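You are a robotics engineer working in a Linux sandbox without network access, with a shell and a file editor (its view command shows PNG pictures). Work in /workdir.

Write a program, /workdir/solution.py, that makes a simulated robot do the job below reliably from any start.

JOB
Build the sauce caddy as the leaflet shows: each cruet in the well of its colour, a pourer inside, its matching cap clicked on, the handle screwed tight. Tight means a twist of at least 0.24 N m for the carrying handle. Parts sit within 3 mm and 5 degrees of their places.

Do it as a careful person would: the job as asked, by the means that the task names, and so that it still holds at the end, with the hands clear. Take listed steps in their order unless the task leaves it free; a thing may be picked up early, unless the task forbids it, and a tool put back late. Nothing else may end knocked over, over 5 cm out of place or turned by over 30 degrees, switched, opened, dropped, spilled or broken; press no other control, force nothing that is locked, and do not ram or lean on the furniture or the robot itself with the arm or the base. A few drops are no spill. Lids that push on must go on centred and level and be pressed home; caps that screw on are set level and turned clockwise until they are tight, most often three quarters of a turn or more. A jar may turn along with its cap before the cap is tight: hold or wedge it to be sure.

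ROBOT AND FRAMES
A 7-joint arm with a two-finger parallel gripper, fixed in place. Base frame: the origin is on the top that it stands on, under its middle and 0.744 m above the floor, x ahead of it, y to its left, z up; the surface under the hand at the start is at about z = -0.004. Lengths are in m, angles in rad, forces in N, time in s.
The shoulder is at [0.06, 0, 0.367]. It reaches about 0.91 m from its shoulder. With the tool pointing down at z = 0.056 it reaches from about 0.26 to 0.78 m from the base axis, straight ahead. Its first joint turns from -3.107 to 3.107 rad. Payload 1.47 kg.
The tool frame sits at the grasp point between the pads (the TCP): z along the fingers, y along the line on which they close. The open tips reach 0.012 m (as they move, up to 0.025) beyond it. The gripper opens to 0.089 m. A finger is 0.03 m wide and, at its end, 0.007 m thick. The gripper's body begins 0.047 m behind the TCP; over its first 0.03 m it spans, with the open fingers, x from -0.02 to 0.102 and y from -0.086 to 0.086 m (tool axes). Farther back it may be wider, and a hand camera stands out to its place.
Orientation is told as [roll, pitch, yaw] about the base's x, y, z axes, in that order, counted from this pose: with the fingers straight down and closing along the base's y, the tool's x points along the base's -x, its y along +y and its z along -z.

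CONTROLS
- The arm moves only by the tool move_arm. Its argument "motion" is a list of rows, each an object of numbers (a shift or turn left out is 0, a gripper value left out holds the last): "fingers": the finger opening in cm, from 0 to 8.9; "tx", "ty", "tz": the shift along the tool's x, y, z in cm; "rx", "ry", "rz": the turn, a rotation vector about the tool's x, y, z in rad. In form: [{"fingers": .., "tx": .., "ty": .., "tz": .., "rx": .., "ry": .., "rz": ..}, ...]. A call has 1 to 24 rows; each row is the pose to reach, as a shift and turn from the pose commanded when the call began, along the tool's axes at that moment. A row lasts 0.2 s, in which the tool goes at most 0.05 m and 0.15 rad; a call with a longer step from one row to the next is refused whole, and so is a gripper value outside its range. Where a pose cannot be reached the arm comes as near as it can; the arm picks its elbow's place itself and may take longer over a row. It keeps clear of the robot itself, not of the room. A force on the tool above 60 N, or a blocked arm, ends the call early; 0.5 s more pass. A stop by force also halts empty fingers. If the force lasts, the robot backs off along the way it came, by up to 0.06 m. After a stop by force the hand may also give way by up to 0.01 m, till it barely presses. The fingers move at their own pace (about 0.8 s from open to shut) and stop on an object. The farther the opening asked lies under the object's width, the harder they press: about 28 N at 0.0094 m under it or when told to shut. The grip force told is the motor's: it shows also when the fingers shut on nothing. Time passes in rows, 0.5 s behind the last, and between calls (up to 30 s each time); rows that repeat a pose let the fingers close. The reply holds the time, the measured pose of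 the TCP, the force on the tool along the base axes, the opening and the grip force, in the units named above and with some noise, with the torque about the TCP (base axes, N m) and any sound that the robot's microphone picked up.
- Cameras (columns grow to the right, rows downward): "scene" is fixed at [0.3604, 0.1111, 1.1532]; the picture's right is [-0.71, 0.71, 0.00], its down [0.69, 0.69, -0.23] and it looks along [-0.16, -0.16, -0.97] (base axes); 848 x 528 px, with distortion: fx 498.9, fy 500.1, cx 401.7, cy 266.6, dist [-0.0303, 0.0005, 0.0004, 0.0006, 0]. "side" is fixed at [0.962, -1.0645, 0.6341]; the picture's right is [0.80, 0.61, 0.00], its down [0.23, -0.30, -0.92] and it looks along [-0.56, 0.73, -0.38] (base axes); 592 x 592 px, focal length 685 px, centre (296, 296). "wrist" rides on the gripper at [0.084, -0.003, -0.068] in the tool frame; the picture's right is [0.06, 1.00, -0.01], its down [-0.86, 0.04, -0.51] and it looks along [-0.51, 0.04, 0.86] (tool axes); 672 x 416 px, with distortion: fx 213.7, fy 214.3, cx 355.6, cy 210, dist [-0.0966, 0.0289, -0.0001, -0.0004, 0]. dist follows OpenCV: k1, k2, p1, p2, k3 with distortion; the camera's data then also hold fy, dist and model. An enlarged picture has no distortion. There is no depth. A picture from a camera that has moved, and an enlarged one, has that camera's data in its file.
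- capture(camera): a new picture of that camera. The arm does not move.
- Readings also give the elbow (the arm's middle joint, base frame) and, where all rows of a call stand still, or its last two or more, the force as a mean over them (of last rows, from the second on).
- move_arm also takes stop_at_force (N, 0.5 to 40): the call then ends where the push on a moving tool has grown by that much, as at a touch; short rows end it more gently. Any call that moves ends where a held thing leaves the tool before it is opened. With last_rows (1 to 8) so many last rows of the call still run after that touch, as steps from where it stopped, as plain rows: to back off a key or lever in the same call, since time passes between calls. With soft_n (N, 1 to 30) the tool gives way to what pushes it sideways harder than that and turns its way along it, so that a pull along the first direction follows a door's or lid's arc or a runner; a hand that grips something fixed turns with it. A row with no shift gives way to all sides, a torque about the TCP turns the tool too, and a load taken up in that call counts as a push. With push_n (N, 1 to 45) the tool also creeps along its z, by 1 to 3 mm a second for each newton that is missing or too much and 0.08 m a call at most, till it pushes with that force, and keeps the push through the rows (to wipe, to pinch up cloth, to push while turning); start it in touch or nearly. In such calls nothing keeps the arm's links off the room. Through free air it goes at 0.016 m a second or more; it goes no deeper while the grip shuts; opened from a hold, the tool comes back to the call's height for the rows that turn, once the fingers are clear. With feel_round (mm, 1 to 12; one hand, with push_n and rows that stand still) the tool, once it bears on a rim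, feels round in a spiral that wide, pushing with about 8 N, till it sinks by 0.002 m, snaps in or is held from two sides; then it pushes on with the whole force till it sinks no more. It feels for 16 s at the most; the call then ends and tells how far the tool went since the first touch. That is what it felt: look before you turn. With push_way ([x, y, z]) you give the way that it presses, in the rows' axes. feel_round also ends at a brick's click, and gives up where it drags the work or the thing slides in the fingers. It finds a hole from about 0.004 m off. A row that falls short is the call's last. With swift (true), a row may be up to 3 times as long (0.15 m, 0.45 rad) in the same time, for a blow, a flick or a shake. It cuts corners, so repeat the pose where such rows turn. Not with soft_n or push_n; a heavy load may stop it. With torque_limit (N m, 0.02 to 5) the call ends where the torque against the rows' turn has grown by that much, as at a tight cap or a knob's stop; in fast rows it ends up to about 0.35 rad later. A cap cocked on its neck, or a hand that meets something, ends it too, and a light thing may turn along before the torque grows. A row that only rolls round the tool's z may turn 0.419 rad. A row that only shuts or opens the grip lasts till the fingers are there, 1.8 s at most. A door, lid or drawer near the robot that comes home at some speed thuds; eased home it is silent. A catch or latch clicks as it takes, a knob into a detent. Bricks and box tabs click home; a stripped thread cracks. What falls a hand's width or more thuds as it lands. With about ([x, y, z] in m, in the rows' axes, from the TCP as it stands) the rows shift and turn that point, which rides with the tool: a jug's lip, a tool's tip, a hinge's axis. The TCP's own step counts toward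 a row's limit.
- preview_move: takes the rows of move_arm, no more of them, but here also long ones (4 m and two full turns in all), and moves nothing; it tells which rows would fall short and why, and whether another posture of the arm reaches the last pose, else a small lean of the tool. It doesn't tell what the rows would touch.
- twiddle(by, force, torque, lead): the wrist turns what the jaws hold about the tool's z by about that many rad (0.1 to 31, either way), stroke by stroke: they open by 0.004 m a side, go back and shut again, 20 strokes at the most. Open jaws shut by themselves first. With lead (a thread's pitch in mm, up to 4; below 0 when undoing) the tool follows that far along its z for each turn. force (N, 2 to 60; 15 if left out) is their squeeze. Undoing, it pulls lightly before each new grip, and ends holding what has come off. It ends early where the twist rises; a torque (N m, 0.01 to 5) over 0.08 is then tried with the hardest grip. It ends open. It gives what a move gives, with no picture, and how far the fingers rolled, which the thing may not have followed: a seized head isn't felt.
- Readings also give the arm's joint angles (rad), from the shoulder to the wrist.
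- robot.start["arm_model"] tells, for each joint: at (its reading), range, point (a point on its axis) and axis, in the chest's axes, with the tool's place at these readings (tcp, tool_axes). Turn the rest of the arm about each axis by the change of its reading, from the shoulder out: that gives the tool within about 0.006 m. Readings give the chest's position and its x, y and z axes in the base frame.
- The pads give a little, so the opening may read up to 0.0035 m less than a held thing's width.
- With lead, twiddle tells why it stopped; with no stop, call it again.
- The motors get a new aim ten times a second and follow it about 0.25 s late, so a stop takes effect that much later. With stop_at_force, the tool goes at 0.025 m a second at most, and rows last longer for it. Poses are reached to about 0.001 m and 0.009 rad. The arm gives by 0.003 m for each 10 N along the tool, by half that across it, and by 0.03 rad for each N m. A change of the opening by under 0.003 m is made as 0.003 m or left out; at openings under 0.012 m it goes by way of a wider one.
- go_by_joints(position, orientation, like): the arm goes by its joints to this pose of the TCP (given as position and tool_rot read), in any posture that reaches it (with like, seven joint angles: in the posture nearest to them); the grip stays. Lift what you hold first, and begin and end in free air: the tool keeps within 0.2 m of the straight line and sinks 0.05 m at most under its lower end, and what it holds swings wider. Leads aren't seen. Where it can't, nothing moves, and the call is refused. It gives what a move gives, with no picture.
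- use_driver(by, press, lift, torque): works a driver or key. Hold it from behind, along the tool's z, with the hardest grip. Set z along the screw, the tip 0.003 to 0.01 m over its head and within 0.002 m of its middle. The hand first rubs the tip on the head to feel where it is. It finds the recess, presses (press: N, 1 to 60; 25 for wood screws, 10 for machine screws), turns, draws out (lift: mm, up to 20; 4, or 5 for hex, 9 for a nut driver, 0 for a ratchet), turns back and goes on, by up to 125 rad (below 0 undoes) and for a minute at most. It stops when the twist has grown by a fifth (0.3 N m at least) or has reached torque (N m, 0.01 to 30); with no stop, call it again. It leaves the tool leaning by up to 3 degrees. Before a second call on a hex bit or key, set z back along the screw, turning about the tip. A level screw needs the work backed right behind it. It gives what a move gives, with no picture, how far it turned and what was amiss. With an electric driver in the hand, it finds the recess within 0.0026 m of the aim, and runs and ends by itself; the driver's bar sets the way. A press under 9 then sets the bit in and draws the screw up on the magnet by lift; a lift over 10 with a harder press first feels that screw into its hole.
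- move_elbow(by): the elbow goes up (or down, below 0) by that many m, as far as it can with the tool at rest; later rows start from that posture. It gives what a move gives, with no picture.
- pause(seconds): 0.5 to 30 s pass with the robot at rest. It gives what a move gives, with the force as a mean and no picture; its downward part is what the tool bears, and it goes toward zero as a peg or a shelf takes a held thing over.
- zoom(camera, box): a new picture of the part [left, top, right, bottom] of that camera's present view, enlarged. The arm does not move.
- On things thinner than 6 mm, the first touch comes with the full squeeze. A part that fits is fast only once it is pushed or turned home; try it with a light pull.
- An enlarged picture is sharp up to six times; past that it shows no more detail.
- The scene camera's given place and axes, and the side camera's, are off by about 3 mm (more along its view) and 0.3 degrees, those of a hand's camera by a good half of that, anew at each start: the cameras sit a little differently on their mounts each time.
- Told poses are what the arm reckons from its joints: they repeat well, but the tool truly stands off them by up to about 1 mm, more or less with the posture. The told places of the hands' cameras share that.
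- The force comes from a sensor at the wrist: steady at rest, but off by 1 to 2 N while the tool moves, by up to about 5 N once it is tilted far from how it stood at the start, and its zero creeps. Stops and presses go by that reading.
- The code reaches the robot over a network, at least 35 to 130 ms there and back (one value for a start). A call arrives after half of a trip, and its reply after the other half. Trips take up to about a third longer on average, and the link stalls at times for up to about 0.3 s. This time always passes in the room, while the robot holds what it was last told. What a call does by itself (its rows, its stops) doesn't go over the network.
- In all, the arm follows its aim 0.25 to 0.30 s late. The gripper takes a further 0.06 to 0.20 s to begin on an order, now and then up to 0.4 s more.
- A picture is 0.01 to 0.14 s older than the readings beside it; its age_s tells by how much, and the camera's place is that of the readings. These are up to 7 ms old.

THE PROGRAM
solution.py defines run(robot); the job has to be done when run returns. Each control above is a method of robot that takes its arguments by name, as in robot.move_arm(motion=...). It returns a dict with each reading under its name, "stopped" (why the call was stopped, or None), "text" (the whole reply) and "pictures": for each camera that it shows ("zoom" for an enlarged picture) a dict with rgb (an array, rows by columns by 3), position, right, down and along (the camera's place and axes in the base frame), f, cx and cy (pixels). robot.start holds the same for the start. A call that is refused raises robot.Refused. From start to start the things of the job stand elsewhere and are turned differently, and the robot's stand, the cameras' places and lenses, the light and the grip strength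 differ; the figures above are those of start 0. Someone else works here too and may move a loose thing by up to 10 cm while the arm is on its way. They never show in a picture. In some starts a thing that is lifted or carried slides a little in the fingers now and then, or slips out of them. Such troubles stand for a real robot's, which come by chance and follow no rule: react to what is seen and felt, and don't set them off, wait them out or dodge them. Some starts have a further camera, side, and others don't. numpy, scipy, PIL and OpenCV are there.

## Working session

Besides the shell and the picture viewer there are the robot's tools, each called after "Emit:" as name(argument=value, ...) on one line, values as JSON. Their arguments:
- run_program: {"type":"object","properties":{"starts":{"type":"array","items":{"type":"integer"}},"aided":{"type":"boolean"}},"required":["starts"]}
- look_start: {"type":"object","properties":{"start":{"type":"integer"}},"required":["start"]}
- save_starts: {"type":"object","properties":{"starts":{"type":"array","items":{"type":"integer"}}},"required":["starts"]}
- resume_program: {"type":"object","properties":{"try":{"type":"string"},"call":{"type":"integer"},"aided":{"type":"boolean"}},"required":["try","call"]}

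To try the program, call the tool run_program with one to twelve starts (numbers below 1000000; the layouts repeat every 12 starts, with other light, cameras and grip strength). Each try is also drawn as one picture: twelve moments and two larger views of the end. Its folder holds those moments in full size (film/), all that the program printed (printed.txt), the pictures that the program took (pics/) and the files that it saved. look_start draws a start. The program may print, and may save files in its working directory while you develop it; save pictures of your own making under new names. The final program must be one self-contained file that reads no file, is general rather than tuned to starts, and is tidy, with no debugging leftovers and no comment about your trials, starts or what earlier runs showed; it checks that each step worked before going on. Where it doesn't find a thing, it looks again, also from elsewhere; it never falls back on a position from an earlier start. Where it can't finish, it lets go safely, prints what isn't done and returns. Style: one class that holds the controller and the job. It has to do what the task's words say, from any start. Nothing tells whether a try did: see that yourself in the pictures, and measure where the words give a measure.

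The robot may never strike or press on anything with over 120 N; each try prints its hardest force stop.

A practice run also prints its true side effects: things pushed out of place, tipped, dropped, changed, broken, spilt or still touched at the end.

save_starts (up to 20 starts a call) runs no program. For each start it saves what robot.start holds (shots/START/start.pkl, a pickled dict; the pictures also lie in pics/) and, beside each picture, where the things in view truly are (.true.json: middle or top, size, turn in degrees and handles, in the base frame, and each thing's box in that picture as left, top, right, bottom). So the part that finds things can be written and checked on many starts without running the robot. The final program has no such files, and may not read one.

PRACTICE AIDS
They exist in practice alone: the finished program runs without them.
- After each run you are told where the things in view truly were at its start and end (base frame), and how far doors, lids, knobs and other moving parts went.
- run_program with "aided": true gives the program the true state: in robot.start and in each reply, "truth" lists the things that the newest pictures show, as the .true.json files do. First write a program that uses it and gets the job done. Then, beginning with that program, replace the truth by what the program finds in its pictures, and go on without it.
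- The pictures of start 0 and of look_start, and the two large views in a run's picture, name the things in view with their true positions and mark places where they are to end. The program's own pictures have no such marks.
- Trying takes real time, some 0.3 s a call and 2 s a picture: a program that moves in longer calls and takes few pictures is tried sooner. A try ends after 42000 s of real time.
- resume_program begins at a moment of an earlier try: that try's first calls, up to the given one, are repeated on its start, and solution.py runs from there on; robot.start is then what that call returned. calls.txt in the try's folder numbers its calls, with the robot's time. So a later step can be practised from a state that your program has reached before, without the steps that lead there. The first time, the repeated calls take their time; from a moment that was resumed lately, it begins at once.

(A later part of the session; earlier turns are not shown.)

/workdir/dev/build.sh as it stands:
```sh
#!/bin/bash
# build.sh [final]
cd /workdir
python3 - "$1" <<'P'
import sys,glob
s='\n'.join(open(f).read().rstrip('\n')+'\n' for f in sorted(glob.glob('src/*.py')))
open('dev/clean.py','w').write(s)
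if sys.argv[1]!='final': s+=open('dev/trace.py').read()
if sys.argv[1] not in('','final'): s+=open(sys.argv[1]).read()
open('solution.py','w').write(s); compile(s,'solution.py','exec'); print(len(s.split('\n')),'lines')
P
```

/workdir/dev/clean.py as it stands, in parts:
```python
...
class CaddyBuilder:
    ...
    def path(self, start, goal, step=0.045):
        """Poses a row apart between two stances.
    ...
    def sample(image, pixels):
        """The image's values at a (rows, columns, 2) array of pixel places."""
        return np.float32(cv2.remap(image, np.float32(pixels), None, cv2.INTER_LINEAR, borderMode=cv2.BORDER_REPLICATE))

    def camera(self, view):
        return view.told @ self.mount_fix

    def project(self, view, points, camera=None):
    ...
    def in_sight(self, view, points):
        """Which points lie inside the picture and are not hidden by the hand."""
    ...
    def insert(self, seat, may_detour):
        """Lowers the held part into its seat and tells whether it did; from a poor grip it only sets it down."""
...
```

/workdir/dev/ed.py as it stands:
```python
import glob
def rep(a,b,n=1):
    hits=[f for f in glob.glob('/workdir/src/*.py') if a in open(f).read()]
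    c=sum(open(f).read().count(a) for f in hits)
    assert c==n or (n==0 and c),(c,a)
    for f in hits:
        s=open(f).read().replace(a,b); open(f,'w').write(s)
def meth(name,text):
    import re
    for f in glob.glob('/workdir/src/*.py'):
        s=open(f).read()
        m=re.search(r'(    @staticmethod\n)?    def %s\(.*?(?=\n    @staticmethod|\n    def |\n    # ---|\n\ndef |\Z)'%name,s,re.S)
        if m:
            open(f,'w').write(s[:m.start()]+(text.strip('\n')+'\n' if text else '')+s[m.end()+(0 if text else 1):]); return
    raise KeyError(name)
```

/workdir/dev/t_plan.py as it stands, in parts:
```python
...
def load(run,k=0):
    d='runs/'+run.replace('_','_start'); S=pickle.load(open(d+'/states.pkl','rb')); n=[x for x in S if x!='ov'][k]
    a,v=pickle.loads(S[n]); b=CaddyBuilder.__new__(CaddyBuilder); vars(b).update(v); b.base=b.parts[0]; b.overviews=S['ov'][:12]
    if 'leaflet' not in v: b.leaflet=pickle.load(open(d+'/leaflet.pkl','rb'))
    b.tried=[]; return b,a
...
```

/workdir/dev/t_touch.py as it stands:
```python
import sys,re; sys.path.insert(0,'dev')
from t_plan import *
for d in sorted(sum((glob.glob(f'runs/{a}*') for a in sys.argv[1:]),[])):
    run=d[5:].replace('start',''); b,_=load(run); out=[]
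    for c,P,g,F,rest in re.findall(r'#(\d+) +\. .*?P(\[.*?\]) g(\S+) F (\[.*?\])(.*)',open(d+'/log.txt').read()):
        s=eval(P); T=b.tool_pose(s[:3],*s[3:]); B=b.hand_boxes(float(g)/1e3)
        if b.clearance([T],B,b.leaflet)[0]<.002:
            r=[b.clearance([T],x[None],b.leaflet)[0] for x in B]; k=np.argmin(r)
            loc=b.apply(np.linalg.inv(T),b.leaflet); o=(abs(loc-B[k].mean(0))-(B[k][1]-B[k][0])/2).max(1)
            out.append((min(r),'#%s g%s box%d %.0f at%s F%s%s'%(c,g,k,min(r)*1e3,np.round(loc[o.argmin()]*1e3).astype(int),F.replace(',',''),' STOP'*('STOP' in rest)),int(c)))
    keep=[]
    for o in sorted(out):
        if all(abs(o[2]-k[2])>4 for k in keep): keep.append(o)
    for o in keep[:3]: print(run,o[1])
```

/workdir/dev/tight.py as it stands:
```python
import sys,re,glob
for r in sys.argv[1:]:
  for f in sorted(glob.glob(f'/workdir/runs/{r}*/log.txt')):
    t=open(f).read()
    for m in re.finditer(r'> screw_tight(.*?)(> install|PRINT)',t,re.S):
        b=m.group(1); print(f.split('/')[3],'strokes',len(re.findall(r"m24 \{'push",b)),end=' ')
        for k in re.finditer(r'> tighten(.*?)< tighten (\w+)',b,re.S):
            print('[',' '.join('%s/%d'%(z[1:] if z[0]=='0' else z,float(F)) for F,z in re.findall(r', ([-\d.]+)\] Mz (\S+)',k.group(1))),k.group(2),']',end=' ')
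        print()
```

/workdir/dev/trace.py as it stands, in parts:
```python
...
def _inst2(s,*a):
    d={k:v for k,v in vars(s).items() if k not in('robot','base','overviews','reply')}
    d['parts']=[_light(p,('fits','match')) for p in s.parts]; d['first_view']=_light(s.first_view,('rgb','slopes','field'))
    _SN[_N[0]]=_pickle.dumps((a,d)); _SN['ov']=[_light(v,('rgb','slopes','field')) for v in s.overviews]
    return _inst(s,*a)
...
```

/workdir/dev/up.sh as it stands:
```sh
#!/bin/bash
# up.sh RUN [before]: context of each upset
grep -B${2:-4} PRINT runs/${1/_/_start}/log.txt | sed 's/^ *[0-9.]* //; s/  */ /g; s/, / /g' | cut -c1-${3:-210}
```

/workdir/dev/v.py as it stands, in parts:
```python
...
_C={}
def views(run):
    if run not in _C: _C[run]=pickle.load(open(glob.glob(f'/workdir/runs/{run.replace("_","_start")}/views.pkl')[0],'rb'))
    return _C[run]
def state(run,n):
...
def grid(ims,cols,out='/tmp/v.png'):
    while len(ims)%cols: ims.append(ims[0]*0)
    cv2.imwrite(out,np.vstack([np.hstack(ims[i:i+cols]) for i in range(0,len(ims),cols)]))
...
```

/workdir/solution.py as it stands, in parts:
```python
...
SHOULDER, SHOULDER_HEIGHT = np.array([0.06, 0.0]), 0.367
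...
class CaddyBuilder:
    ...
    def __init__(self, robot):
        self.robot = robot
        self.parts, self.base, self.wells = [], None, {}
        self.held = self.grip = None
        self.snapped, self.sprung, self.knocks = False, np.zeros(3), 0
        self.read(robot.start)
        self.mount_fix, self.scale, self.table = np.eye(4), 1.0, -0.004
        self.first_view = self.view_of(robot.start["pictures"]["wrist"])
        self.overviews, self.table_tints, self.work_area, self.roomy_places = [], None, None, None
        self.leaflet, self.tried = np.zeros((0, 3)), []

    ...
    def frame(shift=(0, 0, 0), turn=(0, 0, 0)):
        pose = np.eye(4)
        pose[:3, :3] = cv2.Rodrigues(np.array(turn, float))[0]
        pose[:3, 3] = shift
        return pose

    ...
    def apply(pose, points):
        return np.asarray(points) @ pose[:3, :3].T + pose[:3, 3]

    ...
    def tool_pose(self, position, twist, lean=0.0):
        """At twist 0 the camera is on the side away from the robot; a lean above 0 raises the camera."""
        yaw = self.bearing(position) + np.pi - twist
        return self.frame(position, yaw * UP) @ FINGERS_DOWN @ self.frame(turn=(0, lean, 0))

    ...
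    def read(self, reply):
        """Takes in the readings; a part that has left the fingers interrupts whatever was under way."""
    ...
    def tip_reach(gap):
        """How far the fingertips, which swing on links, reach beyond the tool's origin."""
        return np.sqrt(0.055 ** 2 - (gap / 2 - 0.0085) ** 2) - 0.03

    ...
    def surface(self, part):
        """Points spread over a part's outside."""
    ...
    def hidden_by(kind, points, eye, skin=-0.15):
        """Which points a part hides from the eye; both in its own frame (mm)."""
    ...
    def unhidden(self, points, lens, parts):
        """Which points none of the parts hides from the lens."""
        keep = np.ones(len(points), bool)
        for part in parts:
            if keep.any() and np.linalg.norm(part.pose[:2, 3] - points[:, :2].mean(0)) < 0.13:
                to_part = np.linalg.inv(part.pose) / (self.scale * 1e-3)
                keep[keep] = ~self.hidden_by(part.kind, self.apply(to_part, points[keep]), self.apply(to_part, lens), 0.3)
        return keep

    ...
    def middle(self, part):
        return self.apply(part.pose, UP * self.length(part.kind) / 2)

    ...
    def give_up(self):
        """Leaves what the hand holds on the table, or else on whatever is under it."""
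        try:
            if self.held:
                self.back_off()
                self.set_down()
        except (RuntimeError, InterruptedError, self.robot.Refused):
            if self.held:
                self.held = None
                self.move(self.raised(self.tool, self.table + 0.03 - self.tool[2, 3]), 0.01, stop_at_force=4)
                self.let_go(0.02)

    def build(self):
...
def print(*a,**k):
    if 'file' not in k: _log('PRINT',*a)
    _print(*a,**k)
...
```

Emit:
run_program(starts=[165,168,170,173,174,175,176,177,178,179])

```text
start 165: the program ran to its end; ended at 1151 s after 769 calls; force stops 0; side effects: none; picture: runs/025_start165/film.png
truly, at the start (base frame, m): round caddy base middle [0.31, 0.123, 0.038], turned -32.0 degrees; steel sleeve middle [0.158, 0.064, 0.012], turned 101.0 degrees; five-ring guard middle [0.534, -0.042, 0.007], turned -32.0 degrees; white cruet middle [0.27, 0.349, 0.039], turned -29.0 degrees; pourer middle [0.497, -0.255, 0.014], turned 154.0 degrees; black cruet middle [0.178, 0.16, 0.039], turned 105.0 degrees; pourer middle [-0.044, 0.376, 0.014], turned -70.0 degrees; yellow cruet middle [0.17, 0.38, 0.039], turned -46.0 degrees; pourer middle [0.4, -0.171, 0.014], turned -14.0 degrees; red cruet middle [0.214, -0.171, 0.039], turned 69.0 degrees; pourer middle [0.161, 0.433, 0.014], turned 152.0 degrees; green cruet middle [0.157, 0.266, 0.039], turned -118.0 degrees; pourer middle [0.437, 0.204, 0.014], turned -41.0 degrees; carrying handle middle [0.23, -0.055, 0.016], turned -31.0 degrees; white cruet cap middle [0.493, -0.172, 0.016], turned -72.0 degrees; black cruet cap middle [0.211, 0.232, 0.016], turned -75.0 degrees
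truly, at the end (base frame, m): round caddy base middle [0.311, 0.12, 0.038], turned -34.0 degrees; steel sleeve middle [0.311, 0.12, 0.031], turned -138.0 degrees; five-ring guard middle [0.317, 0.118, 0.054], turned -106.0 degrees; white cruet middle [0.346, 0.171, 0.058], turned 119.0 degrees; pourer middle [0.273, 0.169, 0.103], turned -150.0 degrees; black cruet middle [0.273, 0.169, 0.058], turned -161.0 degrees; yellow cruet middle [0.253, 0.099, 0.058], turned 61.0 degrees; pourer middle [0.313, 0.059, 0.103], turned -36.0 degrees; red cruet middle [0.313, 0.06, 0.058], turned -87.0 degrees; green cruet middle [0.369, 0.103, 0.058], turned -163.0 degrees; pourer middle [0.37, 0.104, 0.103], turned 57.0 degrees; carrying handle middle [0.311, 0.12, 0.11], turned -158.0 degrees; white cruet cap middle [0.346, 0.171, 0.107], turned -62.0 degrees; black cruet cap middle [0.273, 0.169, 0.107], turned 129.0 degrees; yellow cruet cap middle [0.253, 0.099, 0.107], turned -100.0 degrees; red cruet cap middle [0.313, 0.06, 0.107], turned -58.0 degrees
Trying again: the hand did not get where it was sent.
The caddy is built.

start 168: the program ran to its end; ended at 1248 s after 849 calls; force stops 0; side effects: none; picture: runs/025_start168/film.png
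truly, at the start (base frame, m): round caddy base middle [0.284, 0.102, 0.036], turned -37.0 degrees; steel sleeve middle [0.2, -0.094, 0.01], turned 53.0 degrees; five-ring guard middle [0.554, -0.08, 0.005], turned -34.0 degrees; white cruet middle [0.433, 0.156, 0.037], turned -173.0 degrees; pourer middle [0.457, -0.282, 0.012], turned 0.0 degrees; black cruet middle [0.194, 0.233, 0.037], turned 27.0 degrees; pourer middle [0.339, -0.179, 0.012], turned 40.0 degrees; yellow cruet middle [0.366, -0.124, 0.037], turned -26.0 degrees; pourer middle [0.144, 0.356, 0.012], turned -15.0 degrees; red cruet middle [0.186, 0.404, 0.037], turned 67.0 degrees; pourer middle [0.238, 0.312, 0.012], turned -26.0 degrees; green cruet middle [0.077, 0.302, 0.037], turned 16.0 degrees; pourer middle [0.207, -0.292, 0.012], turned 141.0 degrees; carrying handle middle [0.407, -0.05, 0.014], turned 32.0 degrees; white cruet cap middle [0.416, -0.19, 0.014], turned -23.0 degrees; black cruet cap middle [0.077, 0.4, 0.014], turned -94.0 degrees
truly, at the end (base frame, m): round caddy base middle [0.284, 0.102, 0.036], turned -37.0 degrees; steel sleeve middle [0.284, 0.102, 0.03], turned 23.0 degrees; five-ring guard middle [0.29, 0.1, 0.052], turned -109.0 degrees; white cruet middle [0.324, 0.152, 0.057], turned 84.0 degrees; pourer middle [0.324, 0.152, 0.103], turned -46.0 degrees; black cruet middle [0.249, 0.154, 0.057], turned 59.0 degrees; pourer middle [0.284, 0.038, 0.103], turned -56.0 degrees; yellow cruet middle [0.224, 0.083, 0.057], turned -113.0 degrees; pourer middle [0.224, 0.083, 0.103], turned 29.0 degrees; red cruet middle [0.284, 0.038, 0.057], turned -160.0 degrees; pourer middle [0.344, 0.081, 0.103], turned 128.0 degrees; green cruet middle [0.344, 0.081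, 0.057], turned 143.0 degrees; pourer middle [0.249, 0.153, 0.103], turned -167.0 degrees; carrying handle middle [0.284, 0.102, 0.11], turned -150.0 degrees; white cruet cap middle [0.324, 0.152, 0.107], turned 40.0 degrees; black cruet cap middle [0.249, 0.154, 0.107], turned 21.0 degrees
Trying again: the cap slipped out of the fingers.
The caddy is built.

start 170: the program ran to its end; ended at 1060 s after 713 calls; force stops 0; side effects: none; picture: runs/025_start170/film.png
truly, at the start (base frame, m): round caddy base middle [0.311, -0.114, 0.036], turned -99.0 degrees; steel sleeve middle [0.435, -0.227, 0.012], turned -29.0 degrees; five-ring guard middle [0.472, -0.394, 0.007], turned -62.0 degrees; white cruet middle [0.328, 0.039, 0.037], turned -116.0 degrees; pourer middle [0.135, -0.48, 0.013], turned -58.0 degrees; black cruet middle [0.398, 0.235, 0.037], turned 7.0 degrees; pourer middle [0.349, 0.101, 0.013], turned -21.0 degrees; yellow cruet middle [0.425, 0.03, 0.037], turned 143.0 degrees; pourer middle [0.236, -0.453, 0.013], turned 144.0 degrees; red cruet middle [0.417, 0.094, 0.037], turned -34.0 degrees; pourer middle [0.195, -0.26, 0.013], turned -170.0 degrees; green cruet middle [0.227, 0.01, 0.037], turned -36.0 degrees; pourer middle [0.25, 0.196, 0.013], turned 74.0 degrees; carrying handle middle [0.25, -0.396, 0.015], turned -30.0 degrees; white cruet cap middle [0.008, -0.341, 0.015], turned -89.0 degrees; black cruet cap middle [0.111, -0.247, 0.015], turned 134.0 degrees
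truly, at the end (base frame, m): round caddy base middle [0.312, -0.114, 0.036], turned -99.0 degrees; steel sleeve middle [0.311, -0.115, 0.03], turned 7.0 degrees; five-ring guard middle [0.314, -0.11, 0.05], turned -25.0 degrees; white cruet middle [0.369, -0.123, 0.054], turned 171.0 degrees; pourer middle [0.369, -0.122, 0.096], turned -59.0 degrees; black cruet middle [0.337, -0.063, 0.054], turned -76.0 degrees; yellow cruet middle [0.27, -0.074, 0.054], turned -48.0 degrees; pourer middle [0.337, -0.063, 0.096], turned -103.0 degrees; red cruet middle [0.261, -0.141, 0.054], turned -161.0 degrees; pourer middle [0.322, -0.171, 0.096], turned 140.0 degrees; green cruet middle [0.322, -0.171, 0.054], turned -124.0 degrees; pourer middle [0.27, -0.074, 0.096], turned 102.0 degrees; carrying handle middle [0.312, -0.114, 0.103], turned 90.0 degrees; white cruet cap middle [0.369, -0.123, 0.1], turned -106.0 degrees; black cruet cap middle [0.337, -0.063, 0.1], turned -177.0 degrees; yellow cruet cap middle [0.27, -0.074, 0.1], turned 19.0 degrees
The caddy is built.

start 173: the program ran to its end; ended at 1113 s after 717 calls; force stops 0; side effects: none; picture: runs/025_start173/film.png
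truly, at the start (base frame, m): round caddy base middle [0.29, -0.291, 0.027], turned -87.0 degrees; steel sleeve middle [0.153, -0.375, 0.004], turned 67.0 degrees; five-ring guard middle [0.321, -0.539, -0.001], turned -124.0 degrees; white cruet middle [0.155, -0.292, 0.028], turned -148.0 degrees; pourer middle [0.186, -0.508, 0.005], turned -75.0 degrees; black cruet middle [0.363, 0.145, 0.028], turned 145.0 degrees; pourer middle [0.375, 0.006, 0.005], turned 158.0 degrees; yellow cruet middle [0.426, -0.031, 0.028], turned -126.0 degrees; pourer middle [0.526, 0.124, 0.005], turned -167.0 degrees; red cruet middle [0.378, -0.147, 0.028], turned -89.0 degrees; pourer middle [0.044, -0.472, 0.005], turned 178.0 degrees; green cruet middle [0.516, -0.015, 0.028], turned 5.0 degrees; pourer middle [0.124, -0.514, 0.005], turned -95.0 degrees; carrying handle middle [0.248, -0.417, 0.006], turned 178.0 degrees; white cruet cap middle [0.054, -0.163, 0.007], turned 28.0 degrees; black cruet cap middle [0.427, -0.31, 0.007], turned 23.0 degrees
truly, at the end (base frame, m): round caddy base middle [0.291, -0.292, 0.027], turned -87.0 degrees; steel sleeve middle [0.291, -0.291, 0.021], turned 100.0 degrees; five-ring guard middle [0.287, -0.295, 0.041], turned 129.0 degrees; white cruet middle [0.346, -0.29, 0.045], turned 93.0 degrees; pourer middle [0.311, -0.343, 0.086], turned 61.0 degrees; black cruet middle [0.305, -0.238, 0.045], turned -78.0 degrees; pourer middle [0.305, -0.238, 0.086], turned -51.0 degrees; yellow cruet middle [0.245, -0.261, 0.045], turned 167.0 degrees; pourer middle [0.346, -0.29, 0.086], turned -33.0 degrees; red cruet middle [0.247, -0.327, 0.045], turned 38.0 degrees; pourer middle [0.244, -0.261, 0.086], turned 37.0 degrees; green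 cruet middle [0.311, -0.344, 0.045], turned -159.0 degrees; pourer middle [0.247, -0.327, 0.086], turned 77.0 degrees; carrying handle middle [0.291, -0.292, 0.092], turned -70.0 degrees; white cruet cap middle [0.346, -0.29, 0.089], turned -47.0 degrees; black cruet cap middle [0.305, -0.238, 0.089], turned 20.0 degrees
The caddy is built.

start 174: the program ran to its end; ended at 1054 s after 702 calls; force stops 0; side effects: none; picture: runs/025_start174/film.png
truly, at the start (base frame, m): round caddy base middle [0.305, -0.252, 0.03], turned -104.0 degrees; steel sleeve middle [0.39, -0.388, 0.006], turned -179.0 degrees; five-ring guard middle [0.391, -0.528, 0.001], turned 27.0 degrees; white cruet middle [0.32, -0.074, 0.032], turned -45.0 degrees; pourer middle [0.138, -0.23, 0.007], turned -56.0 degrees; black cruet middle [0.404, 0.182, 0.032], turned 98.0 degrees; pourer middle [0.459, -0.279, 0.007], turned -100.0 degrees; yellow cruet middle [0.321, -0.005, 0.032], turned 96.0 degrees; pourer middle [0.234, 0.126, 0.007], turned 84.0 degrees; red cruet middle [0.426, -0.192, 0.032], turned -161.0 degrees; pourer middle [0.086, -0.466, 0.007], turned 122.0 degrees; green cruet middle [0.391, 0.009, 0.032], turned -80.0 degrees; pourer middle [0.328, -0.389, 0.007], turned 110.0 degrees; carrying handle middle [0.039, -0.583, 0.009], turned 105.0 degrees; white cruet cap middle [0.454, -0.021, 0.009], turned 98.0 degrees; black cruet cap middle [0.433, -0.406, 0.009], turned -65.0 degrees
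truly, at the end (base frame, m): round caddy base middle [0.306, -0.252, 0.03], turned -104.0 degrees; steel sleeve middle [0.306, -0.251, 0.024], turned -122.0 degrees; five-ring guard middle [0.302, -0.248, 0.046], turned 40.0 degrees; white cruet middle [0.362, -0.266, 0.05], turned 149.0 degrees; pourer middle [0.266, -0.206, 0.094], turned -178.0 degrees; black cruet middle [0.337, -0.202, 0.05], turned 41.0 degrees; pourer middle [0.25, -0.274, 0.094], turned -104.0 degrees; yellow cruet middle [0.266, -0.206, 0.05], turned -51.0 degrees; pourer middle [0.362, -0.266, 0.094], turned 97.0 degrees; red cruet middle [0.25, -0.274, 0.05], turned -179.0 degrees; pourer middle [0.338, -0.201, 0.094], turned -128.0 degrees; green cruet middle [0.311, -0.312, 0.05], turned -168.0 degrees; pourer middle [0.311, -0.312, 0.094], turned 87.0 degrees; carrying handle middle [0.306, -0.252, 0.1], turned 80.0 degrees; white cruet cap middle [0.362, -0.266, 0.098], turned 137.0 degrees; black cruet cap middle [0.337, -0.202, 0.098], turned -37.0 degrees
Trying again: the handle slipped out of the fingers.
The caddy is built.

start 175: the program ran to its end; ended at 1131 s after 732 calls; force stops 0; side effects: none; picture: runs/025_start175/film.png
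truly, at the start (base frame, m): round caddy base middle [0.296, -0.285, 0.034], turned -104.0 degrees; steel sleeve middle [0.419, -0.133, 0.01], turned 139.0 degrees; five-ring guard middle [0.39, -0.565, 0.005], turned -89.0 degrees; white cruet middle [0.423, -0.351, 0.035], turned 112.0 degrees; pourer middle [0.21, -0.488, 0.011], turned -75.0 degrees; black cruet middle [0.102, -0.235, 0.035], turned -6.0 degrees; pourer middle [0.168, -0.305, 0.011], turned -140.0 degrees; yellow cruet middle [0.367, 0.143, 0.035], turned -112.0 degrees; pourer middle [0.252, -0.165, 0.011], turned -12.0 degrees; red cruet middle [0.4, 0.017, 0.035], turned -118.0 degrees; pourer middle [0.277, -0.111, 0.011], turned -25.0 degrees; green cruet middle [0.203, -0.037, 0.035], turned -51.0 degrees; pourer middle [0.13, -0.484, 0.011], turned -57.0 degrees; carrying handle middle [0.052, -0.433, 0.013], turned 172.0 degrees; white cruet cap middle [0.134, -0.587, 0.013], turned 4.0 degrees; black cruet cap middle [0.255, -0.529, 0.013], turned 105.0 degrees
truly, at the end (base frame, m): round caddy base middle [0.296, -0.285, 0.034], turned -104.0 degrees; steel sleeve middle [0.296, -0.286, 0.028], turned -116.0 degrees; five-ring guard middle [0.302, -0.286, 0.049], turned -105.0 degrees; white cruet middle [0.352, -0.301, 0.053], turned 152.0 degrees; pourer middle [0.328, -0.235, 0.096], turned 60.0 degrees; black cruet middle [0.328, -0.236, 0.053], turned -88.0 degrees; pourer middle [0.242, -0.306, 0.096], turned -127.0 degrees; yellow cruet middle [0.26, -0.24, 0.053], turned 45.0 degrees; pourer middle [0.3, -0.344, 0.096], turned -170.0 degrees; red cruet middle [0.241, -0.306, 0.053], turned 146.0 degrees; pourer middle [0.259, -0.24, 0.096], turned 103.0 degrees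; green cruet middle [0.299, -0.344, 0.053], turned -108.0 degrees; pourer middle [0.351, -0.3, 0.096], turned -30.0 degrees; carrying handle middle [0.296, -0.285, 0.102], turned -10.0 degrees; white cruet cap middle [0.352, -0.301, 0.1], turned 152.0 degrees; black cruet cap middle [0.328, -0.236, 0.1], turned 99.0 degrees
The caddy is built.

start 176: the program ran to its end; ended at 1005 s after 676 calls; force stops 0; side effects: none; picture: runs/025_start176/film.png
truly, at the start (base frame, m): round caddy base middle [0.261, -0.309, 0.025], turned 111.0 degrees; steel sleeve middle [0.502, -0.052, 0.002], turned 81.0 degrees; five-ring guard middle [0.376, -0.554, -0.002], turned -99.0 degrees; white cruet middle [0.404, -0.115, 0.026], turned -167.0 degrees; pourer middle [0.045, -0.588, 0.004], turned 43.0 degrees; black cruet middle [0.347, -0.117, 0.026], turned 119.0 degrees; pourer middle [0.234, -0.599, 0.004], turned -43.0 degrees; yellow cruet middle [0.242, -0.064, 0.026], turned -107.0 degrees; pourer middle [0.27, 0.015, 0.004], turned 81.0 degrees; red cruet middle [0.082, -0.2, 0.026], turned 26.0 degrees; pourer middle [0.376, 0.033, 0.004], turned 33.0 degrees; green cruet middle [0.342, -0.03, 0.026], turned -49.0 degrees; pourer middle [0.096, -0.262, 0.004], turned -128.0 degrees; carrying handle middle [0.017, -0.484, 0.005], turned -42.0 degrees; white cruet cap middle [0.076, -0.383, 0.006], turned -147.0 degrees; black cruet cap middle [0.116, -0.641, 0.006], turned -7.0 degrees
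truly, at the end (base frame, m): round caddy base middle [0.261, -0.308, 0.025], turned 111.0 degrees; steel sleeve middle [0.261, -0.308, 0.019], turned -79.0 degrees; five-ring guard middle [0.258, -0.304, 0.039], turned 38.0 degrees; white cruet middle [0.211, -0.328, 0.043], turned 68.0 degrees; pourer middle [0.264, -0.362, 0.083], turned -41.0 degrees; black cruet middle [0.263, -0.362, 0.043], turned 11.0 degrees; pourer middle [0.291, -0.264, 0.083], turned 75.0 degrees; yellow cruet middle [0.315, -0.323, 0.043], turned -165.0 degrees; red cruet middle [0.292, -0.264, 0.043], turned 139.0 degrees; green cruet middle [0.228, -0.266, 0.043], turned -118.0 degrees; pourer middle [0.228, -0.266, 0.083], turned -98.0 degrees; carrying handle middle [0.261, -0.308, 0.089], turned 20.0 degrees; white cruet cap middle [0.211, -0.328, 0.087], turned -73.0 degrees; black cruet cap middle [0.263, -0.362, 0.087], turned 138.0 degrees; yellow cruet cap middle [0.315, -0.323, 0.087], turned -127.0 degrees; red cruet cap middle [0.292, -0.264, 0.087], turned -77.0 degrees
The caddy is built.

start 177: the program ran to its end; ended at 1177 s after 841 calls; force stops 0; side effects: none; picture: runs/025_start177/film.png
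truly, at the start (base frame, m): round caddy base middle [0.31, 0.123, 0.038], turned -32.0 degrees; steel sleeve middle [0.158, 0.064, 0.012], turned 101.0 degrees; five-ring guard middle [0.534, -0.042, 0.007], turned -32.0 degrees; white cruet middle [0.27, 0.349, 0.039], turned -29.0 degrees; pourer middle [0.497, -0.255, 0.014], turned 154.0 degrees; black cruet middle [0.178, 0.16, 0.039], turned 105.0 degrees; pourer middle [-0.044, 0.376, 0.014], turned -70.0 degrees; yellow cruet middle [0.17, 0.38, 0.039], turned -46.0 degrees; pourer middle [0.4, -0.171, 0.014], turned -14.0 degrees; red cruet middle [0.214, -0.171, 0.039], turned 69.0 degrees; pourer middle [0.161, 0.433, 0.014], turned 152.0 degrees; green cruet middle [0.157, 0.266, 0.039], turned -118.0 degrees; pourer middle [0.437, 0.204, 0.014], turned -41.0 degrees; carrying handle middle [0.23, -0.055, 0.016], turned -31.0 degrees; white cruet cap middle [0.493, -0.172, 0.016], turned -72.0 degrees; black cruet cap middle [0.211, 0.232, 0.016], turned -75.0 degrees
truly, at the end (base frame, m): round caddy base middle [0.311, 0.123, 0.038], turned -32.0 degrees; steel sleeve middle [0.31, 0.123, 0.031], turned 70.0 degrees; five-ring guard middle [0.317, 0.123, 0.054], turned -104.0 degrees; white cruet middle [0.344, 0.176, 0.058], turned -56.0 degrees; pourer middle [0.272, 0.17, 0.103], turned 169.0 degrees; black cruet middle [0.272, 0.17, 0.058], turned -156.0 degrees; yellow cruet middle [0.254, 0.1, 0.058], turned 64.0 degrees; pourer middle [0.314, 0.061, 0.103], turned -58.0 degrees; red cruet middle [0.315, 0.061, 0.058], turned -33.0 degrees; green cruet middle [0.371, 0.109, 0.058], turned 38.0 degrees; pourer middle [0.371, 0.109, 0.103], turned 11.0 degrees; carrying handle middle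 [0.311, 0.123, 0.11], turned -133.0 degrees; white cruet cap middle [0.344, 0.176, 0.107], turned -21.0 degrees; black cruet cap middle [0.272, 0.17, 0.107], turned -93.0 degrees; yellow cruet cap middle [0.254, 0.1, 0.107], turned -99.0 degrees; red cruet cap middle [0.315, 0.061, 0.107], turned -58.0 degrees
Trying again: the cap is not where it was.
The caddy is built.

start 178: the program ran to its end; ended at 1128 s after 802 calls; force stops 0; side effects: none; picture: runs/025_start178/film.png
truly, at the start (base frame, m): round caddy base middle [0.33, -0.128, 0.031], turned -9.0 degrees; steel sleeve middle [0.174, -0.241, 0.008], turned -11.0 degrees; five-ring guard middle [0.368, -0.403, 0.004], turned -99.0 degrees; white cruet middle [0.439, 0.134, 0.032], turned -22.0 degrees; pourer middle [0.175, -0.415, 0.01], turned 64.0 degrees; black cruet middle [0.33, 0.005, 0.032], turned -115.0 degrees; pourer middle [0.252, -0.006, 0.01], turned -55.0 degrees; yellow cruet middle [0.164, 0.113, 0.032], turned -11.0 degrees; pourer middle [0.283, -0.271, 0.01], turned 163.0 degrees; red cruet middle [0.403, 0.28, 0.032], turned -15.0 degrees; pourer middle [0.229, -0.433, 0.01], turned 14.0 degrees; green cruet middle [0.304, 0.069, 0.032], turned -84.0 degrees; pourer middle [0.146, -0.164, 0.01], turned -103.0 degrees; carrying handle middle [0.196, -0.321, 0.011], turned 41.0 degrees; white cruet cap middle [0.405, -0.021, 0.012], turned 91.0 degrees; black cruet cap middle [0.107, -0.349, 0.012], turned -118.0 degrees
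truly, at the end (base frame, m): round caddy base middle [0.329, -0.127, 0.031], turned -9.0 degrees; steel sleeve middle [0.329, -0.127, 0.025], turned -16.0 degrees; five-ring guard middle [0.334, -0.126, 0.045], turned -80.0 degrees; white cruet middle [0.339, -0.073, 0.049], turned 174.0 degrees; pourer middle [0.338, -0.073, 0.089], turned 157.0 degrees; black cruet middle [0.281, -0.104, 0.049], turned -168.0 degrees; pourer middle [0.382, -0.119, 0.089], turned -42.0 degrees; yellow cruet middle [0.291, -0.167, 0.049], turned 179.0 degrees; pourer middle [0.356, -0.176, 0.089], turned 148.0 degrees; red cruet middle [0.355, -0.176, 0.049], turned -26.0 degrees; pourer middle [0.281, -0.103, 0.089], turned 170.0 degrees; green cruet middle [0.383, -0.119, 0.049], turned 161.0 degrees; pourer middle [0.291, -0.167, 0.089], turned -172.0 degrees; carrying handle middle [0.329, -0.127, 0.095], turned 2.0 degrees; white cruet cap middle [0.339, -0.073, 0.093], turned -30.0 degrees; black cruet cap middle [0.281, -0.104, 0.093], turned -107.0 degrees
Trying again: the sleeve slipped out of the fingers.
The caddy is built.

start 179: the program ran to its end; ended at 1020 s after 678 calls; force stops 0; side effects: none; picture: runs/025_start179/film.png
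truly, at the start (base frame, m): round caddy base middle [0.422, 0.032, 0.026], turned -60.0 degrees; steel sleeve middle [0.463, -0.155, 0.004], turned -23.0 degrees; five-ring guard middle [0.634, -0.071, -0.001], turned -43.0 degrees; white cruet middle [0.368, 0.213, 0.027], turned -11.0 degrees; pourer middle [0.404, -0.152, 0.005], turned 106.0 degrees; black cruet middle [0.095, 0.273, 0.027], turned 61.0 degrees; pourer middle [0.429, -0.285, 0.005], turned 12.0 degrees; yellow cruet middle [0.203, 0.04, 0.027], turned -118.0 degrees; pourer middle [0.626, -0.267, 0.005], turned -47.0 degrees; red cruet middle [0.258, -0.093, 0.027], turned -46.0 degrees; pourer middle [0.227, 0.287, 0.005], turned -65.0 degrees; green cruet middle [0.274, 0.172, 0.027], turned -74.0 degrees; pourer middle [0.251, 0.226, 0.005], turned 23.0 degrees; carrying handle middle [0.372, -0.373, 0.007], turned -30.0 degrees; white cruet cap middle [0.539, -0.205, 0.007], turned -77.0 degrees; black cruet cap middle [0.31, -0.276, 0.007], turned -9.0 degrees
truly, at the end (base frame, m): round caddy base middle [0.422, 0.032, 0.026], turned -60.0 degrees; steel sleeve middle [0.422, 0.031, 0.02], turned -7.0 degrees; five-ring guard middle [0.42, 0.037, 0.04], turned 13.0 degrees; white cruet middle [0.468, 0.058, 0.044], turned 126.0 degrees; pourer middle [0.462, -0.004, 0.083], turned 123.0 degrees; black cruet middle [0.411, 0.085, 0.044], turned 69.0 degrees; pourer middle [0.369, 0.037, 0.083], turned 31.0 degrees; yellow cruet middle [0.369, 0.036, 0.044], turned 19.0 degrees; pourer middle [0.468, 0.058, 0.083], turned -23.0 degrees; red cruet middle [0.399, -0.018, 0.044], turned -161.0 degrees; pourer middle [0.411, 0.085, 0.083], turned -162.0 degrees; green cruet middle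 [0.463, -0.004, 0.044], turned 169.0 degrees; pourer middle [0.399, -0.018, 0.083], turned -132.0 degrees; carrying handle middle [0.422, 0.032, 0.089], turned -9.0 degrees; white cruet cap middle [0.468, 0.058, 0.087], turned -175.0 degrees; black cruet cap middle [0.411, 0.085, 0.087], turned 61.0 degrees
The caddy is built.
```

```bash
cd /workdir; cp solution.py dev/solution_025.py; dev/up.sh 025_165 12 200; dev/st.sh 025 | grep -v "seat tilt\|seat dz"; python3 dev/tight.py 025 | awk '{print $1,$3,$(NF-4),$(NF-3),$(NF-2),$(NF-1), NF}'; python3 dev/t_touch.py 025 | cut -c1-200 | head; grep -h END runs/025*/log.txt
```

```text
#89 > install cruet green
#89 > pick cruet/green@[156.5 265.7 -1.9] P[0.019 -0.058 0.019 0.956 3.142]
#90 POSE P[0.157 0.266 0.051 -1.05 0.0] cost 0.0975 0.0975
#91 . m14 P[0.262 0.174 0.156 0.671 0.005] g62.4 F [0.0 0.3 0.0] Mz 0.02 q 1.0 -0.4 -0.4 3.0 -0.3 0.5 0.9 ; 
#92 . go_by_joints P[0.262 0.174 0.156 0.673 0.005] g62.4 F [-0.4 -0.2 -0.4] Mz 0.01 q 0.8 -0.3 -0.1 3.0 -0.1 0.5 0.7 ; 
#93 . m9 P[0.212 0.217 0.154 -0.134 -0.002] g62.4 F [0.2 0.0 -0.5] Mz 0.01 q 1.1 -0.3 -0.1 3.0 -0.1 0.5 -0.1 ; 
#94 . m10 P[0.157 0.266 0.151 -1.056 0.003] g62.4 F [-0.1 -0.1 -0.3] Mz 0.02 q 1.4 -0.3 -0.2 2.9 -0.1 0.5 -1.0 ; 
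#95 confirm view29 cruet 0.65 shown 1.00 d [0.8 -0.6 -0.4] yaw 0.000
#96 . m2 {'stop_at_force': 6} P[0.158 0.266 0.113 -1.049 0.003] g62.4 F [0.0 0.3 0.0] Mz 0.01 q 1.4 -0.1 -0.2 2.9 -0.1 0.3 -1.0 ; 
#97 confirm view30 cruet 0.67 shown 1.00 d [0.0 0.1 -0.2] yaw 0.000
#98 . m7 {'stop_at_force': 6} P[0.157 0.265 0.059 -1.055 0.0] g62.7 F [-0.3 0.1 -0.4] Mz 0.01 q 1.4 0.2 -0.1 2.9 0.3 0.1 -1.3 ; out of reach approached as far as the arm can: row 7 (row 7: the arm wou
#99 . m3 P[0.157 0.265 0.06 -1.055 0.002] g62.7 F [-0.2 0.1 -0.4] Mz 0.01 q 1.4 0.2 -0.1 2.9 0.3 0.1 -1.3 ; 
#99 PRINT Trying again: the hand did not get where it was sent.
--
#760 . m1 P[0.347 0.17 0.129 -1.208 0.026] g33.6 F [-2.3 -1.4 28.7] Mz 0.02 q 0.4 -0.0 0.1 2.8 0.1 0.4 -1.3 ; 
#761 . m1 P[0.347 0.17 0.129 -1.21 0.03] g33.6 F [-2.4 -0.6 32.5] Mz 0.02 q 0.4 -0.0 0.1 2.8 0.1 0.4 -1.3 ; 
#762 . m1 P[0.347 0.169 0.129 -1.208 0.031] g33.6 F [-2.5 -0.9 36.4] Mz 0.02 q 0.4 -0.0 0.1 2.8 0.1 0.4 -1.3 ; 
#763 . m1 P[0.346 0.17 0.128 -1.206 0.031] g33.6 F [-3.5 -0.4 39.8] Mz 0.01 q 0.4 -0.0 0.1 2.8 0.1 0.4 -1.3 ; heard: snap
#764 . m1 P[0.346 0.17 0.129 -1.205 0.021] g33.6 F [1.4 -1.1 2.7] Mz 0.03 q 0.4 -0.0 0.1 2.8 0.1 0.4 -1.3 ; 
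#765 . m1 P[0.346 0.17 0.128 -1.205 0.026] g45.1 F [0.3 0.1 -0.2] Mz 0.02 q 0.4 -0.0 0.1 2.7 0.1 0.4 -1.3 ; 
#766 . m3 P[0.345 0.17 0.189 -1.203 0.028] g45.1 F [0.3 0.5 -0.3] Mz 0.01 q 0.4 -0.2 0.1 2.7 0.1 0.6 -1.3 ; 
#767 confirm view166 base 0.54 shown 0.81 d [-0.3 -0.3 -0.5] yaw 0.002
#768 fit view167 cap 0.81 shown 1.00 d [0.0 0.7 0.5] rot [-0.014 -0.0 0.0]
#768 fit view167 cap 0.81 shown 1.00 d [0.0 0.7 0.6] rot [-0.014 -0.0 0.0]
#768 fit view167 cap 0.80 shown 1.00 d [0.0 0.6 0.5] rot [-0.014 -0.0 0.0]
#768 SEATED cap 0.8097 [0.0229 0.6715 0.52] 0.0136
#768 PRINT The caddy is built.
FELT cap 1 med -0.40 min -0.40 025_179#645 max -0.40 025_179#645
FELT handle 1 med 6.78 min 6.78 025_173#326 max 6.78 025_173#326
SHORT cap 53 med 1.14 min -2.74 025_174#687 max 6.67 025_175#719
SHORT cruet 50 med -0.31 min -1.14 025_178#153 max 2.98 025_175#204
SHORT guard 11 med -0.38 min -1.34 025_170#254 max 13.46 025_170#253
SHORT handle 11 med 7.60 min 5.10 025_176#287 max 16.38 025_173#325
SHORT pourer 50 med 2.49 min -0.29 025_178#534 max 4.75 025_175#526
SHORT sleeve 11 med 0.24 min -1.94 025_177#79 max 59.03 025_168#83
confirm base 441 med 0.59 min 0.23 025_170:150
confirm cap 105 med 0.85 min 0.57 025_176:148
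confirm cruet 102 med 0.75 min 0.60 025_168:51
confirm guard 20 med 0.94 min 0.90 025_165:67
confirm handle 30 med 0.69 min 0.60 025_173:76
confirm pourer 100 med 0.88 min 0.76 025_168:96
confirm sleeve 22 med 0.90 min 0.79 025_168:22
cost  426 med 1.89 max 34.25 025_174#242
elbow y (wall)  1987 med -0.01 max 0.14 025_176#1
seat score cap 50 med 0.79 min 0.62 025_170#660
seat score cruet 50 med 0.80 min 0.61 025_168#207
seat score guard 10 med 0.89 min 0.85 025_174#239
seat score handle 20 med 0.67 min 0.58 025_170#376
seat score pourer 50 med 0.85 min 0.67 025_170#524
seat score sleeve 10 med 0.85 min 0.77 025_173#98
snapF  50 med 22.30 min -2.60 025_174#628 max 40.90 025_178#623
025_start165 15 .35/19 .41/17 .40/22 True 17
025_start168 16 .39/8 .31/13 .46/13 True 21
025_start170 14 .34/10 .48/10 .46/10 True 19
025_start173 15 .33/12 .37/12 .40/12 True 20
025_start174 15 .35/9 .41/9 .44/6 True 18
025_start175 15 .39/9 .36/9 .46/9 True 19
025_start176 14 .30/11 .40/10 .44/10 True 16
025_start177 15 .35/11 .39/11 .40/11 True 16
025_start178 17 .25/11 .39/11 .41/11 True 19
025_start179 19 .33/10 .44/10 .41/10 True 20
025_170 #601 g49.7 box10 2 at[106 -34 -49] F[0.2 -0.6 0.0]
025_176 #89 g35.1 box4 1 at[-15 -26  17] F[0.2 0.0 0.7]
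1151.2 #769 END real 1536 cpu 155 MB 506
1247.5 #849 END real 1714 cpu 159 MB 504
1059.6 #713 END real 1588 cpu 214 MB 486
1113.4 #717 END real 1564 cpu 171 MB 506
1053.9 #702 END real 1530 cpu 165 MB 506
1131.2 #732 END real 1519 cpu 175 MB 490
1004.8 #676 END real 1466 cpu 147 MB 505
1177.0 #841 END real 1624 cpu 166 MB 486
1128.0 #802 END real 1584 cpu 156 MB 487
1020.1 #678 END real 1371 cpu 141 MB 506
```

```bash
cd /workdir; cat > dev/t_order.py <<'E'
import sys; sys.path.insert(0,'dev')
from t_plan import *
import v as V
ims=[]
for run in sys.argv[1:]:
    b,a=load(run,0); F=b.leaflet[:32*24].reshape(32,24,3)
    o,ex,ey=F[-1,-1],F[0,-1]-F[-1,-1],F[-1,0]-F[-1,-1]
    u,w=np.meshgrid(np.linspace(0,1,480),np.linspace(0,1,340)); P=o+u[...,None]*ex+w[...,None]*ey
    best=np.zeros(u.shape); im=np.zeros((*u.shape,3),np.uint8)
    for n in range(0,min(24,len(views(run)))):
        s,vw=state(run,n); px=s.project(vw,P); cam=s.camera(vw)
        ok=s.in_sight(vw,P)&(((P-cam[:3,3])@cam[:3,2])>.05)
        gx,gy=np.gradient(px,axis=1),np.gradient(px,axis=0); q=abs(gx[...,0]*gy[...,1]-gx[...,1]*gy[...,0])*ok
        m=q>best; best[m]=q[m]; im[m]=s.sample(vw.rgb,px)[m][:,::-1]
    cv2.putText(im,run,(380,16),0,.55,(0,0,255),2); ims.append(im); V._C.clear()
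grid(ims,3)
E
python3 dev/t_order.py 025_{168,170,173,174,175,176,177,178,179} 024_{169,171,172}
```

```text
(no output)
```

View /tmp/v.png

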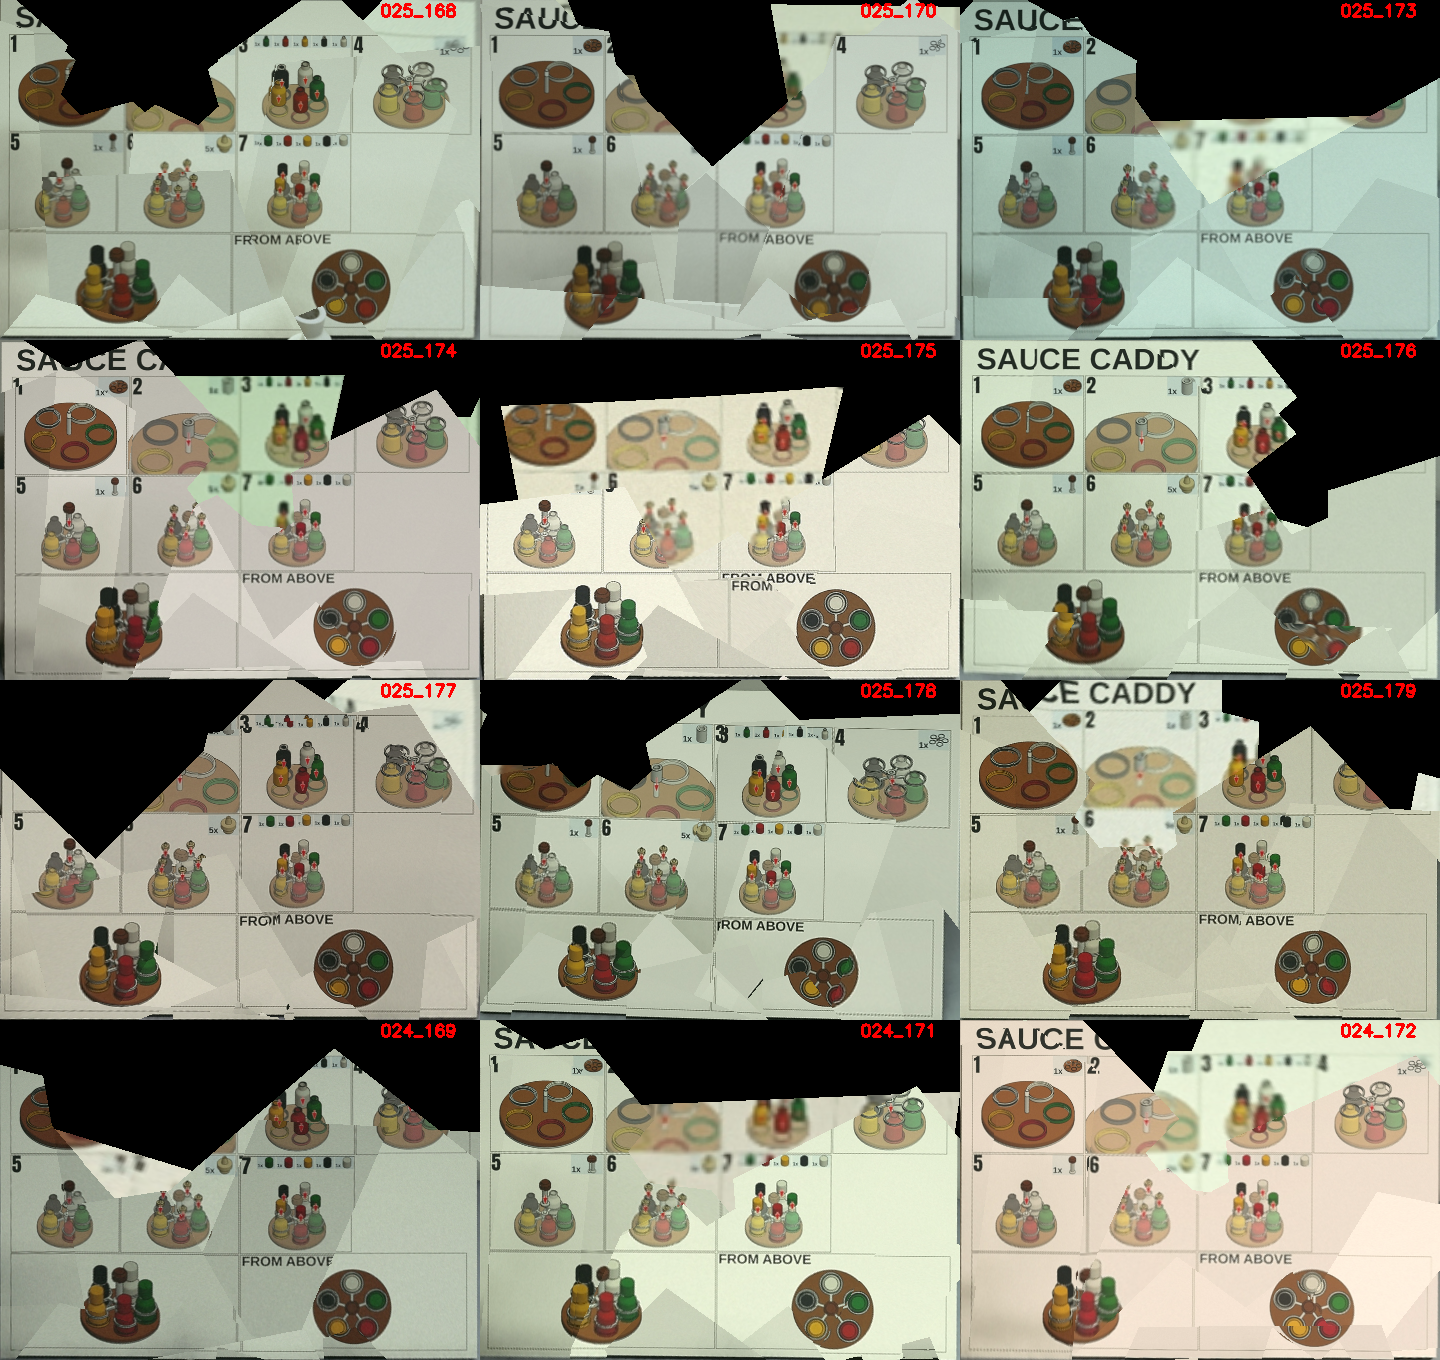

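```bash
cd /workdir; python3 - <<'E'
s=open('dev/build.sh').read()
s=s.replace("if sys.argv[1]!='final': s+=","if sys.argv[1]=='final': s=''.join(l for l in s.splitlines(True) if 'self.log(' not in l)\nif sys.argv[1]!='final': s+=")
open('dev/build.sh','w').write(s)
E
dev/build.sh final; awk 'length>120{print FILENAME": "FNR": "$0}' solution.py; python3 -m pyflakes solution.py 2>&1 | head; python3 - <<'E'
import re
s=open('/workdir/solution.py').read()
for n in re.findall(r'def (\w+)',s)+re.findall(r'\b([A-Z][A-Z_]{2,})\b',s):
    if len(re.findall(r'\b%s\b'%n,s))<2: print('unused',n)
for n in set(re.findall(r'self\.(\w+)',s)):
    if len(re.findall(r'\b%s\b'%n,s))<2: print('once',n)
E
grep -n "#" solution.py | grep -v "# ---" | cut -c1-160; python3 --version
```

```text
1550 lines
solution.py: 614:                 keep[keep] = ~self.hidden_by(part.kind, self.apply(to_part, points[keep]), self.apply(to_part, lens), 0.3)
solution.py: 778:         return [*self.middle(part)[:2], self.table] + radius * np.column_stack([np.cos(angle), np.sin(angle), 0 * angle])
solution.py: 1017:         self.work_area = ConvexHull(np.vstack([SHOULDER] + [self.surface(part)[:, :2] for part in self.parts])).equations
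solution.py: 1035:             self.overviews.append(SimpleNamespace(**{**vars(view), "rgb": None, "slopes": None, "field": None}, bare=bare))
solution.py: 1455:         pose = self.tool_pose(top, twist, lean) @ self.frame((np.clip(0.1 * lean, -0.012, 0.012), 0, -self.tip_reach(0)))
python3.13: No module named pyflakes
unused __init__
unused run
unused INTER_LINEAR
unused BORDER_REPLICATE
unused BORDER_CONSTANT
20:# The kit's proportions in mm; its true size is measured. A solid has an outer wall and a bore,
21:# both as (radius, height) from the foot up, and the circles that show as edges (rims).
44:# The ways a part can rest on the table: its axis' tilt in degrees, and the height (mm) of its plainest edges.
54:# Paint against the table beside it: redness, yellowness and lightness, as logarithms of ratios.
57:# Heights in mm over a part's foot: where it is gripped (and how wide it is there) and how low the fingertips go.
58:# seat is the height of its foot in the finished caddy; from entry above that it can touch what it goes onto,
59:# and from guided above it, it may be let go. The fingers then open by spare (m), which is enough to shed
60:# a light part that clings to a pad. span (m) is how much a picture of it takes in.
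71:# The least score of a fit that is believed.
73:LEAFLET_HEIGHT, LEAFLET_SLOPE = 0.72, np.pi / 3  # as a share of its width, and in rad
77:SWAY = 0.15  # how far the upper arm may lean back
82:SIDEWAYS_GIVE = 0.0002  # m for each newton
84:DETOUR = 12.0  # the awkwardness from which it pays to set a part down and grip it anew
85:GRAZING = 100.0  # the awkwardness of a pose that may just touch something: a last resort
86:FACET = np.pi / 4  # the handle's head has eight sides
88:TIGHT = 0.24  # N m
89:# A finger's stretches: from and to how far behind its tip, and how thick.
91:JAWS = ((-0.015, -0.045, -0.047), (0.015, 0.045, 0.025))  # the box that the fingertips sweep as they close
Python 3.13.15
```

```bash
cd /workdir; cat > /tmp/e.py <<'E'
import sys; sys.path.insert(0,'dev')
from ed import *
rep('''                to_part = np.linalg.inv(part.pose) / (self.scale * 1e-3)
                keep[keep] = ~self.hidden_by(part.kind, self.apply(to_part, points[keep]), self.apply(to_part, lens), 0.3)
''','''                local = self.apply(np.linalg.inv(part.pose), np.vstack([lens, points[keep]])) / (self.scale * 1e-3)
                keep[keep] = ~self.hidden_by(part.kind, local[1:], local[0], skin=0.3)
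''')
rep('''        return [*self.middle(part)[:2], self.table] + radius * np.column_stack([np.cos(angle), np.sin(angle), 0 * angle])
''','''        circle = np.column_stack([np.cos(angle), np.sin(angle), 0 * angle])
        return [*self.middle(part)[:2], self.table] + radius * circle
''')
rep('''        self.work_area = ConvexHull(np.vstack([SHOULDER] + [self.surface(part)[:, :2] for part in self.parts])).equations
''','''        points = np.vstack([SHOULDER] + [self.surface(part)[:, :2] for part in self.parts])
        self.work_area = ConvexHull(points).equations
''')
rep('''            self.overviews.append(SimpleNamespace(**{**vars(view), "rgb": None, "slopes": None, "field": None}, bare=bare))
''','''            camera = {key: value for key, value in vars(view).items() if key not in ("rgb", "slopes", "field")}
            self.overviews.append(SimpleNamespace(**camera, bare=bare))
''')
rep('''        pose = self.tool_pose(top, twist, lean) @ self.frame((np.clip(0.1 * lean, -0.012, 0.012), 0, -self.tip_reach(0)))
''','''        aside = np.clip(0.1 * lean, -0.012, 0.012)
        pose = self.tool_pose(top, twist, lean) @ self.frame((aside, 0, -self.tip_reach(0)))
''')
rep('''except (RuntimeError, InterruptedError, self.robot.Refused)''','''except self.troubles''',2)
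rep('''        self.robot = robot
''','''        self.robot, self.troubles = robot, (RuntimeError, InterruptedError, ValueError, robot.Refused)
''')
E
python3 /tmp/e.py; sed -i "s/if k not in('robot','base','overviews','reply')/if k not in('robot','troubles','base','overviews','reply')/" dev/trace.py; dev/build.sh final;  awk 'length>120' solution.py; dev/build.sh
```

```text
1554 lines
1664 lines
```

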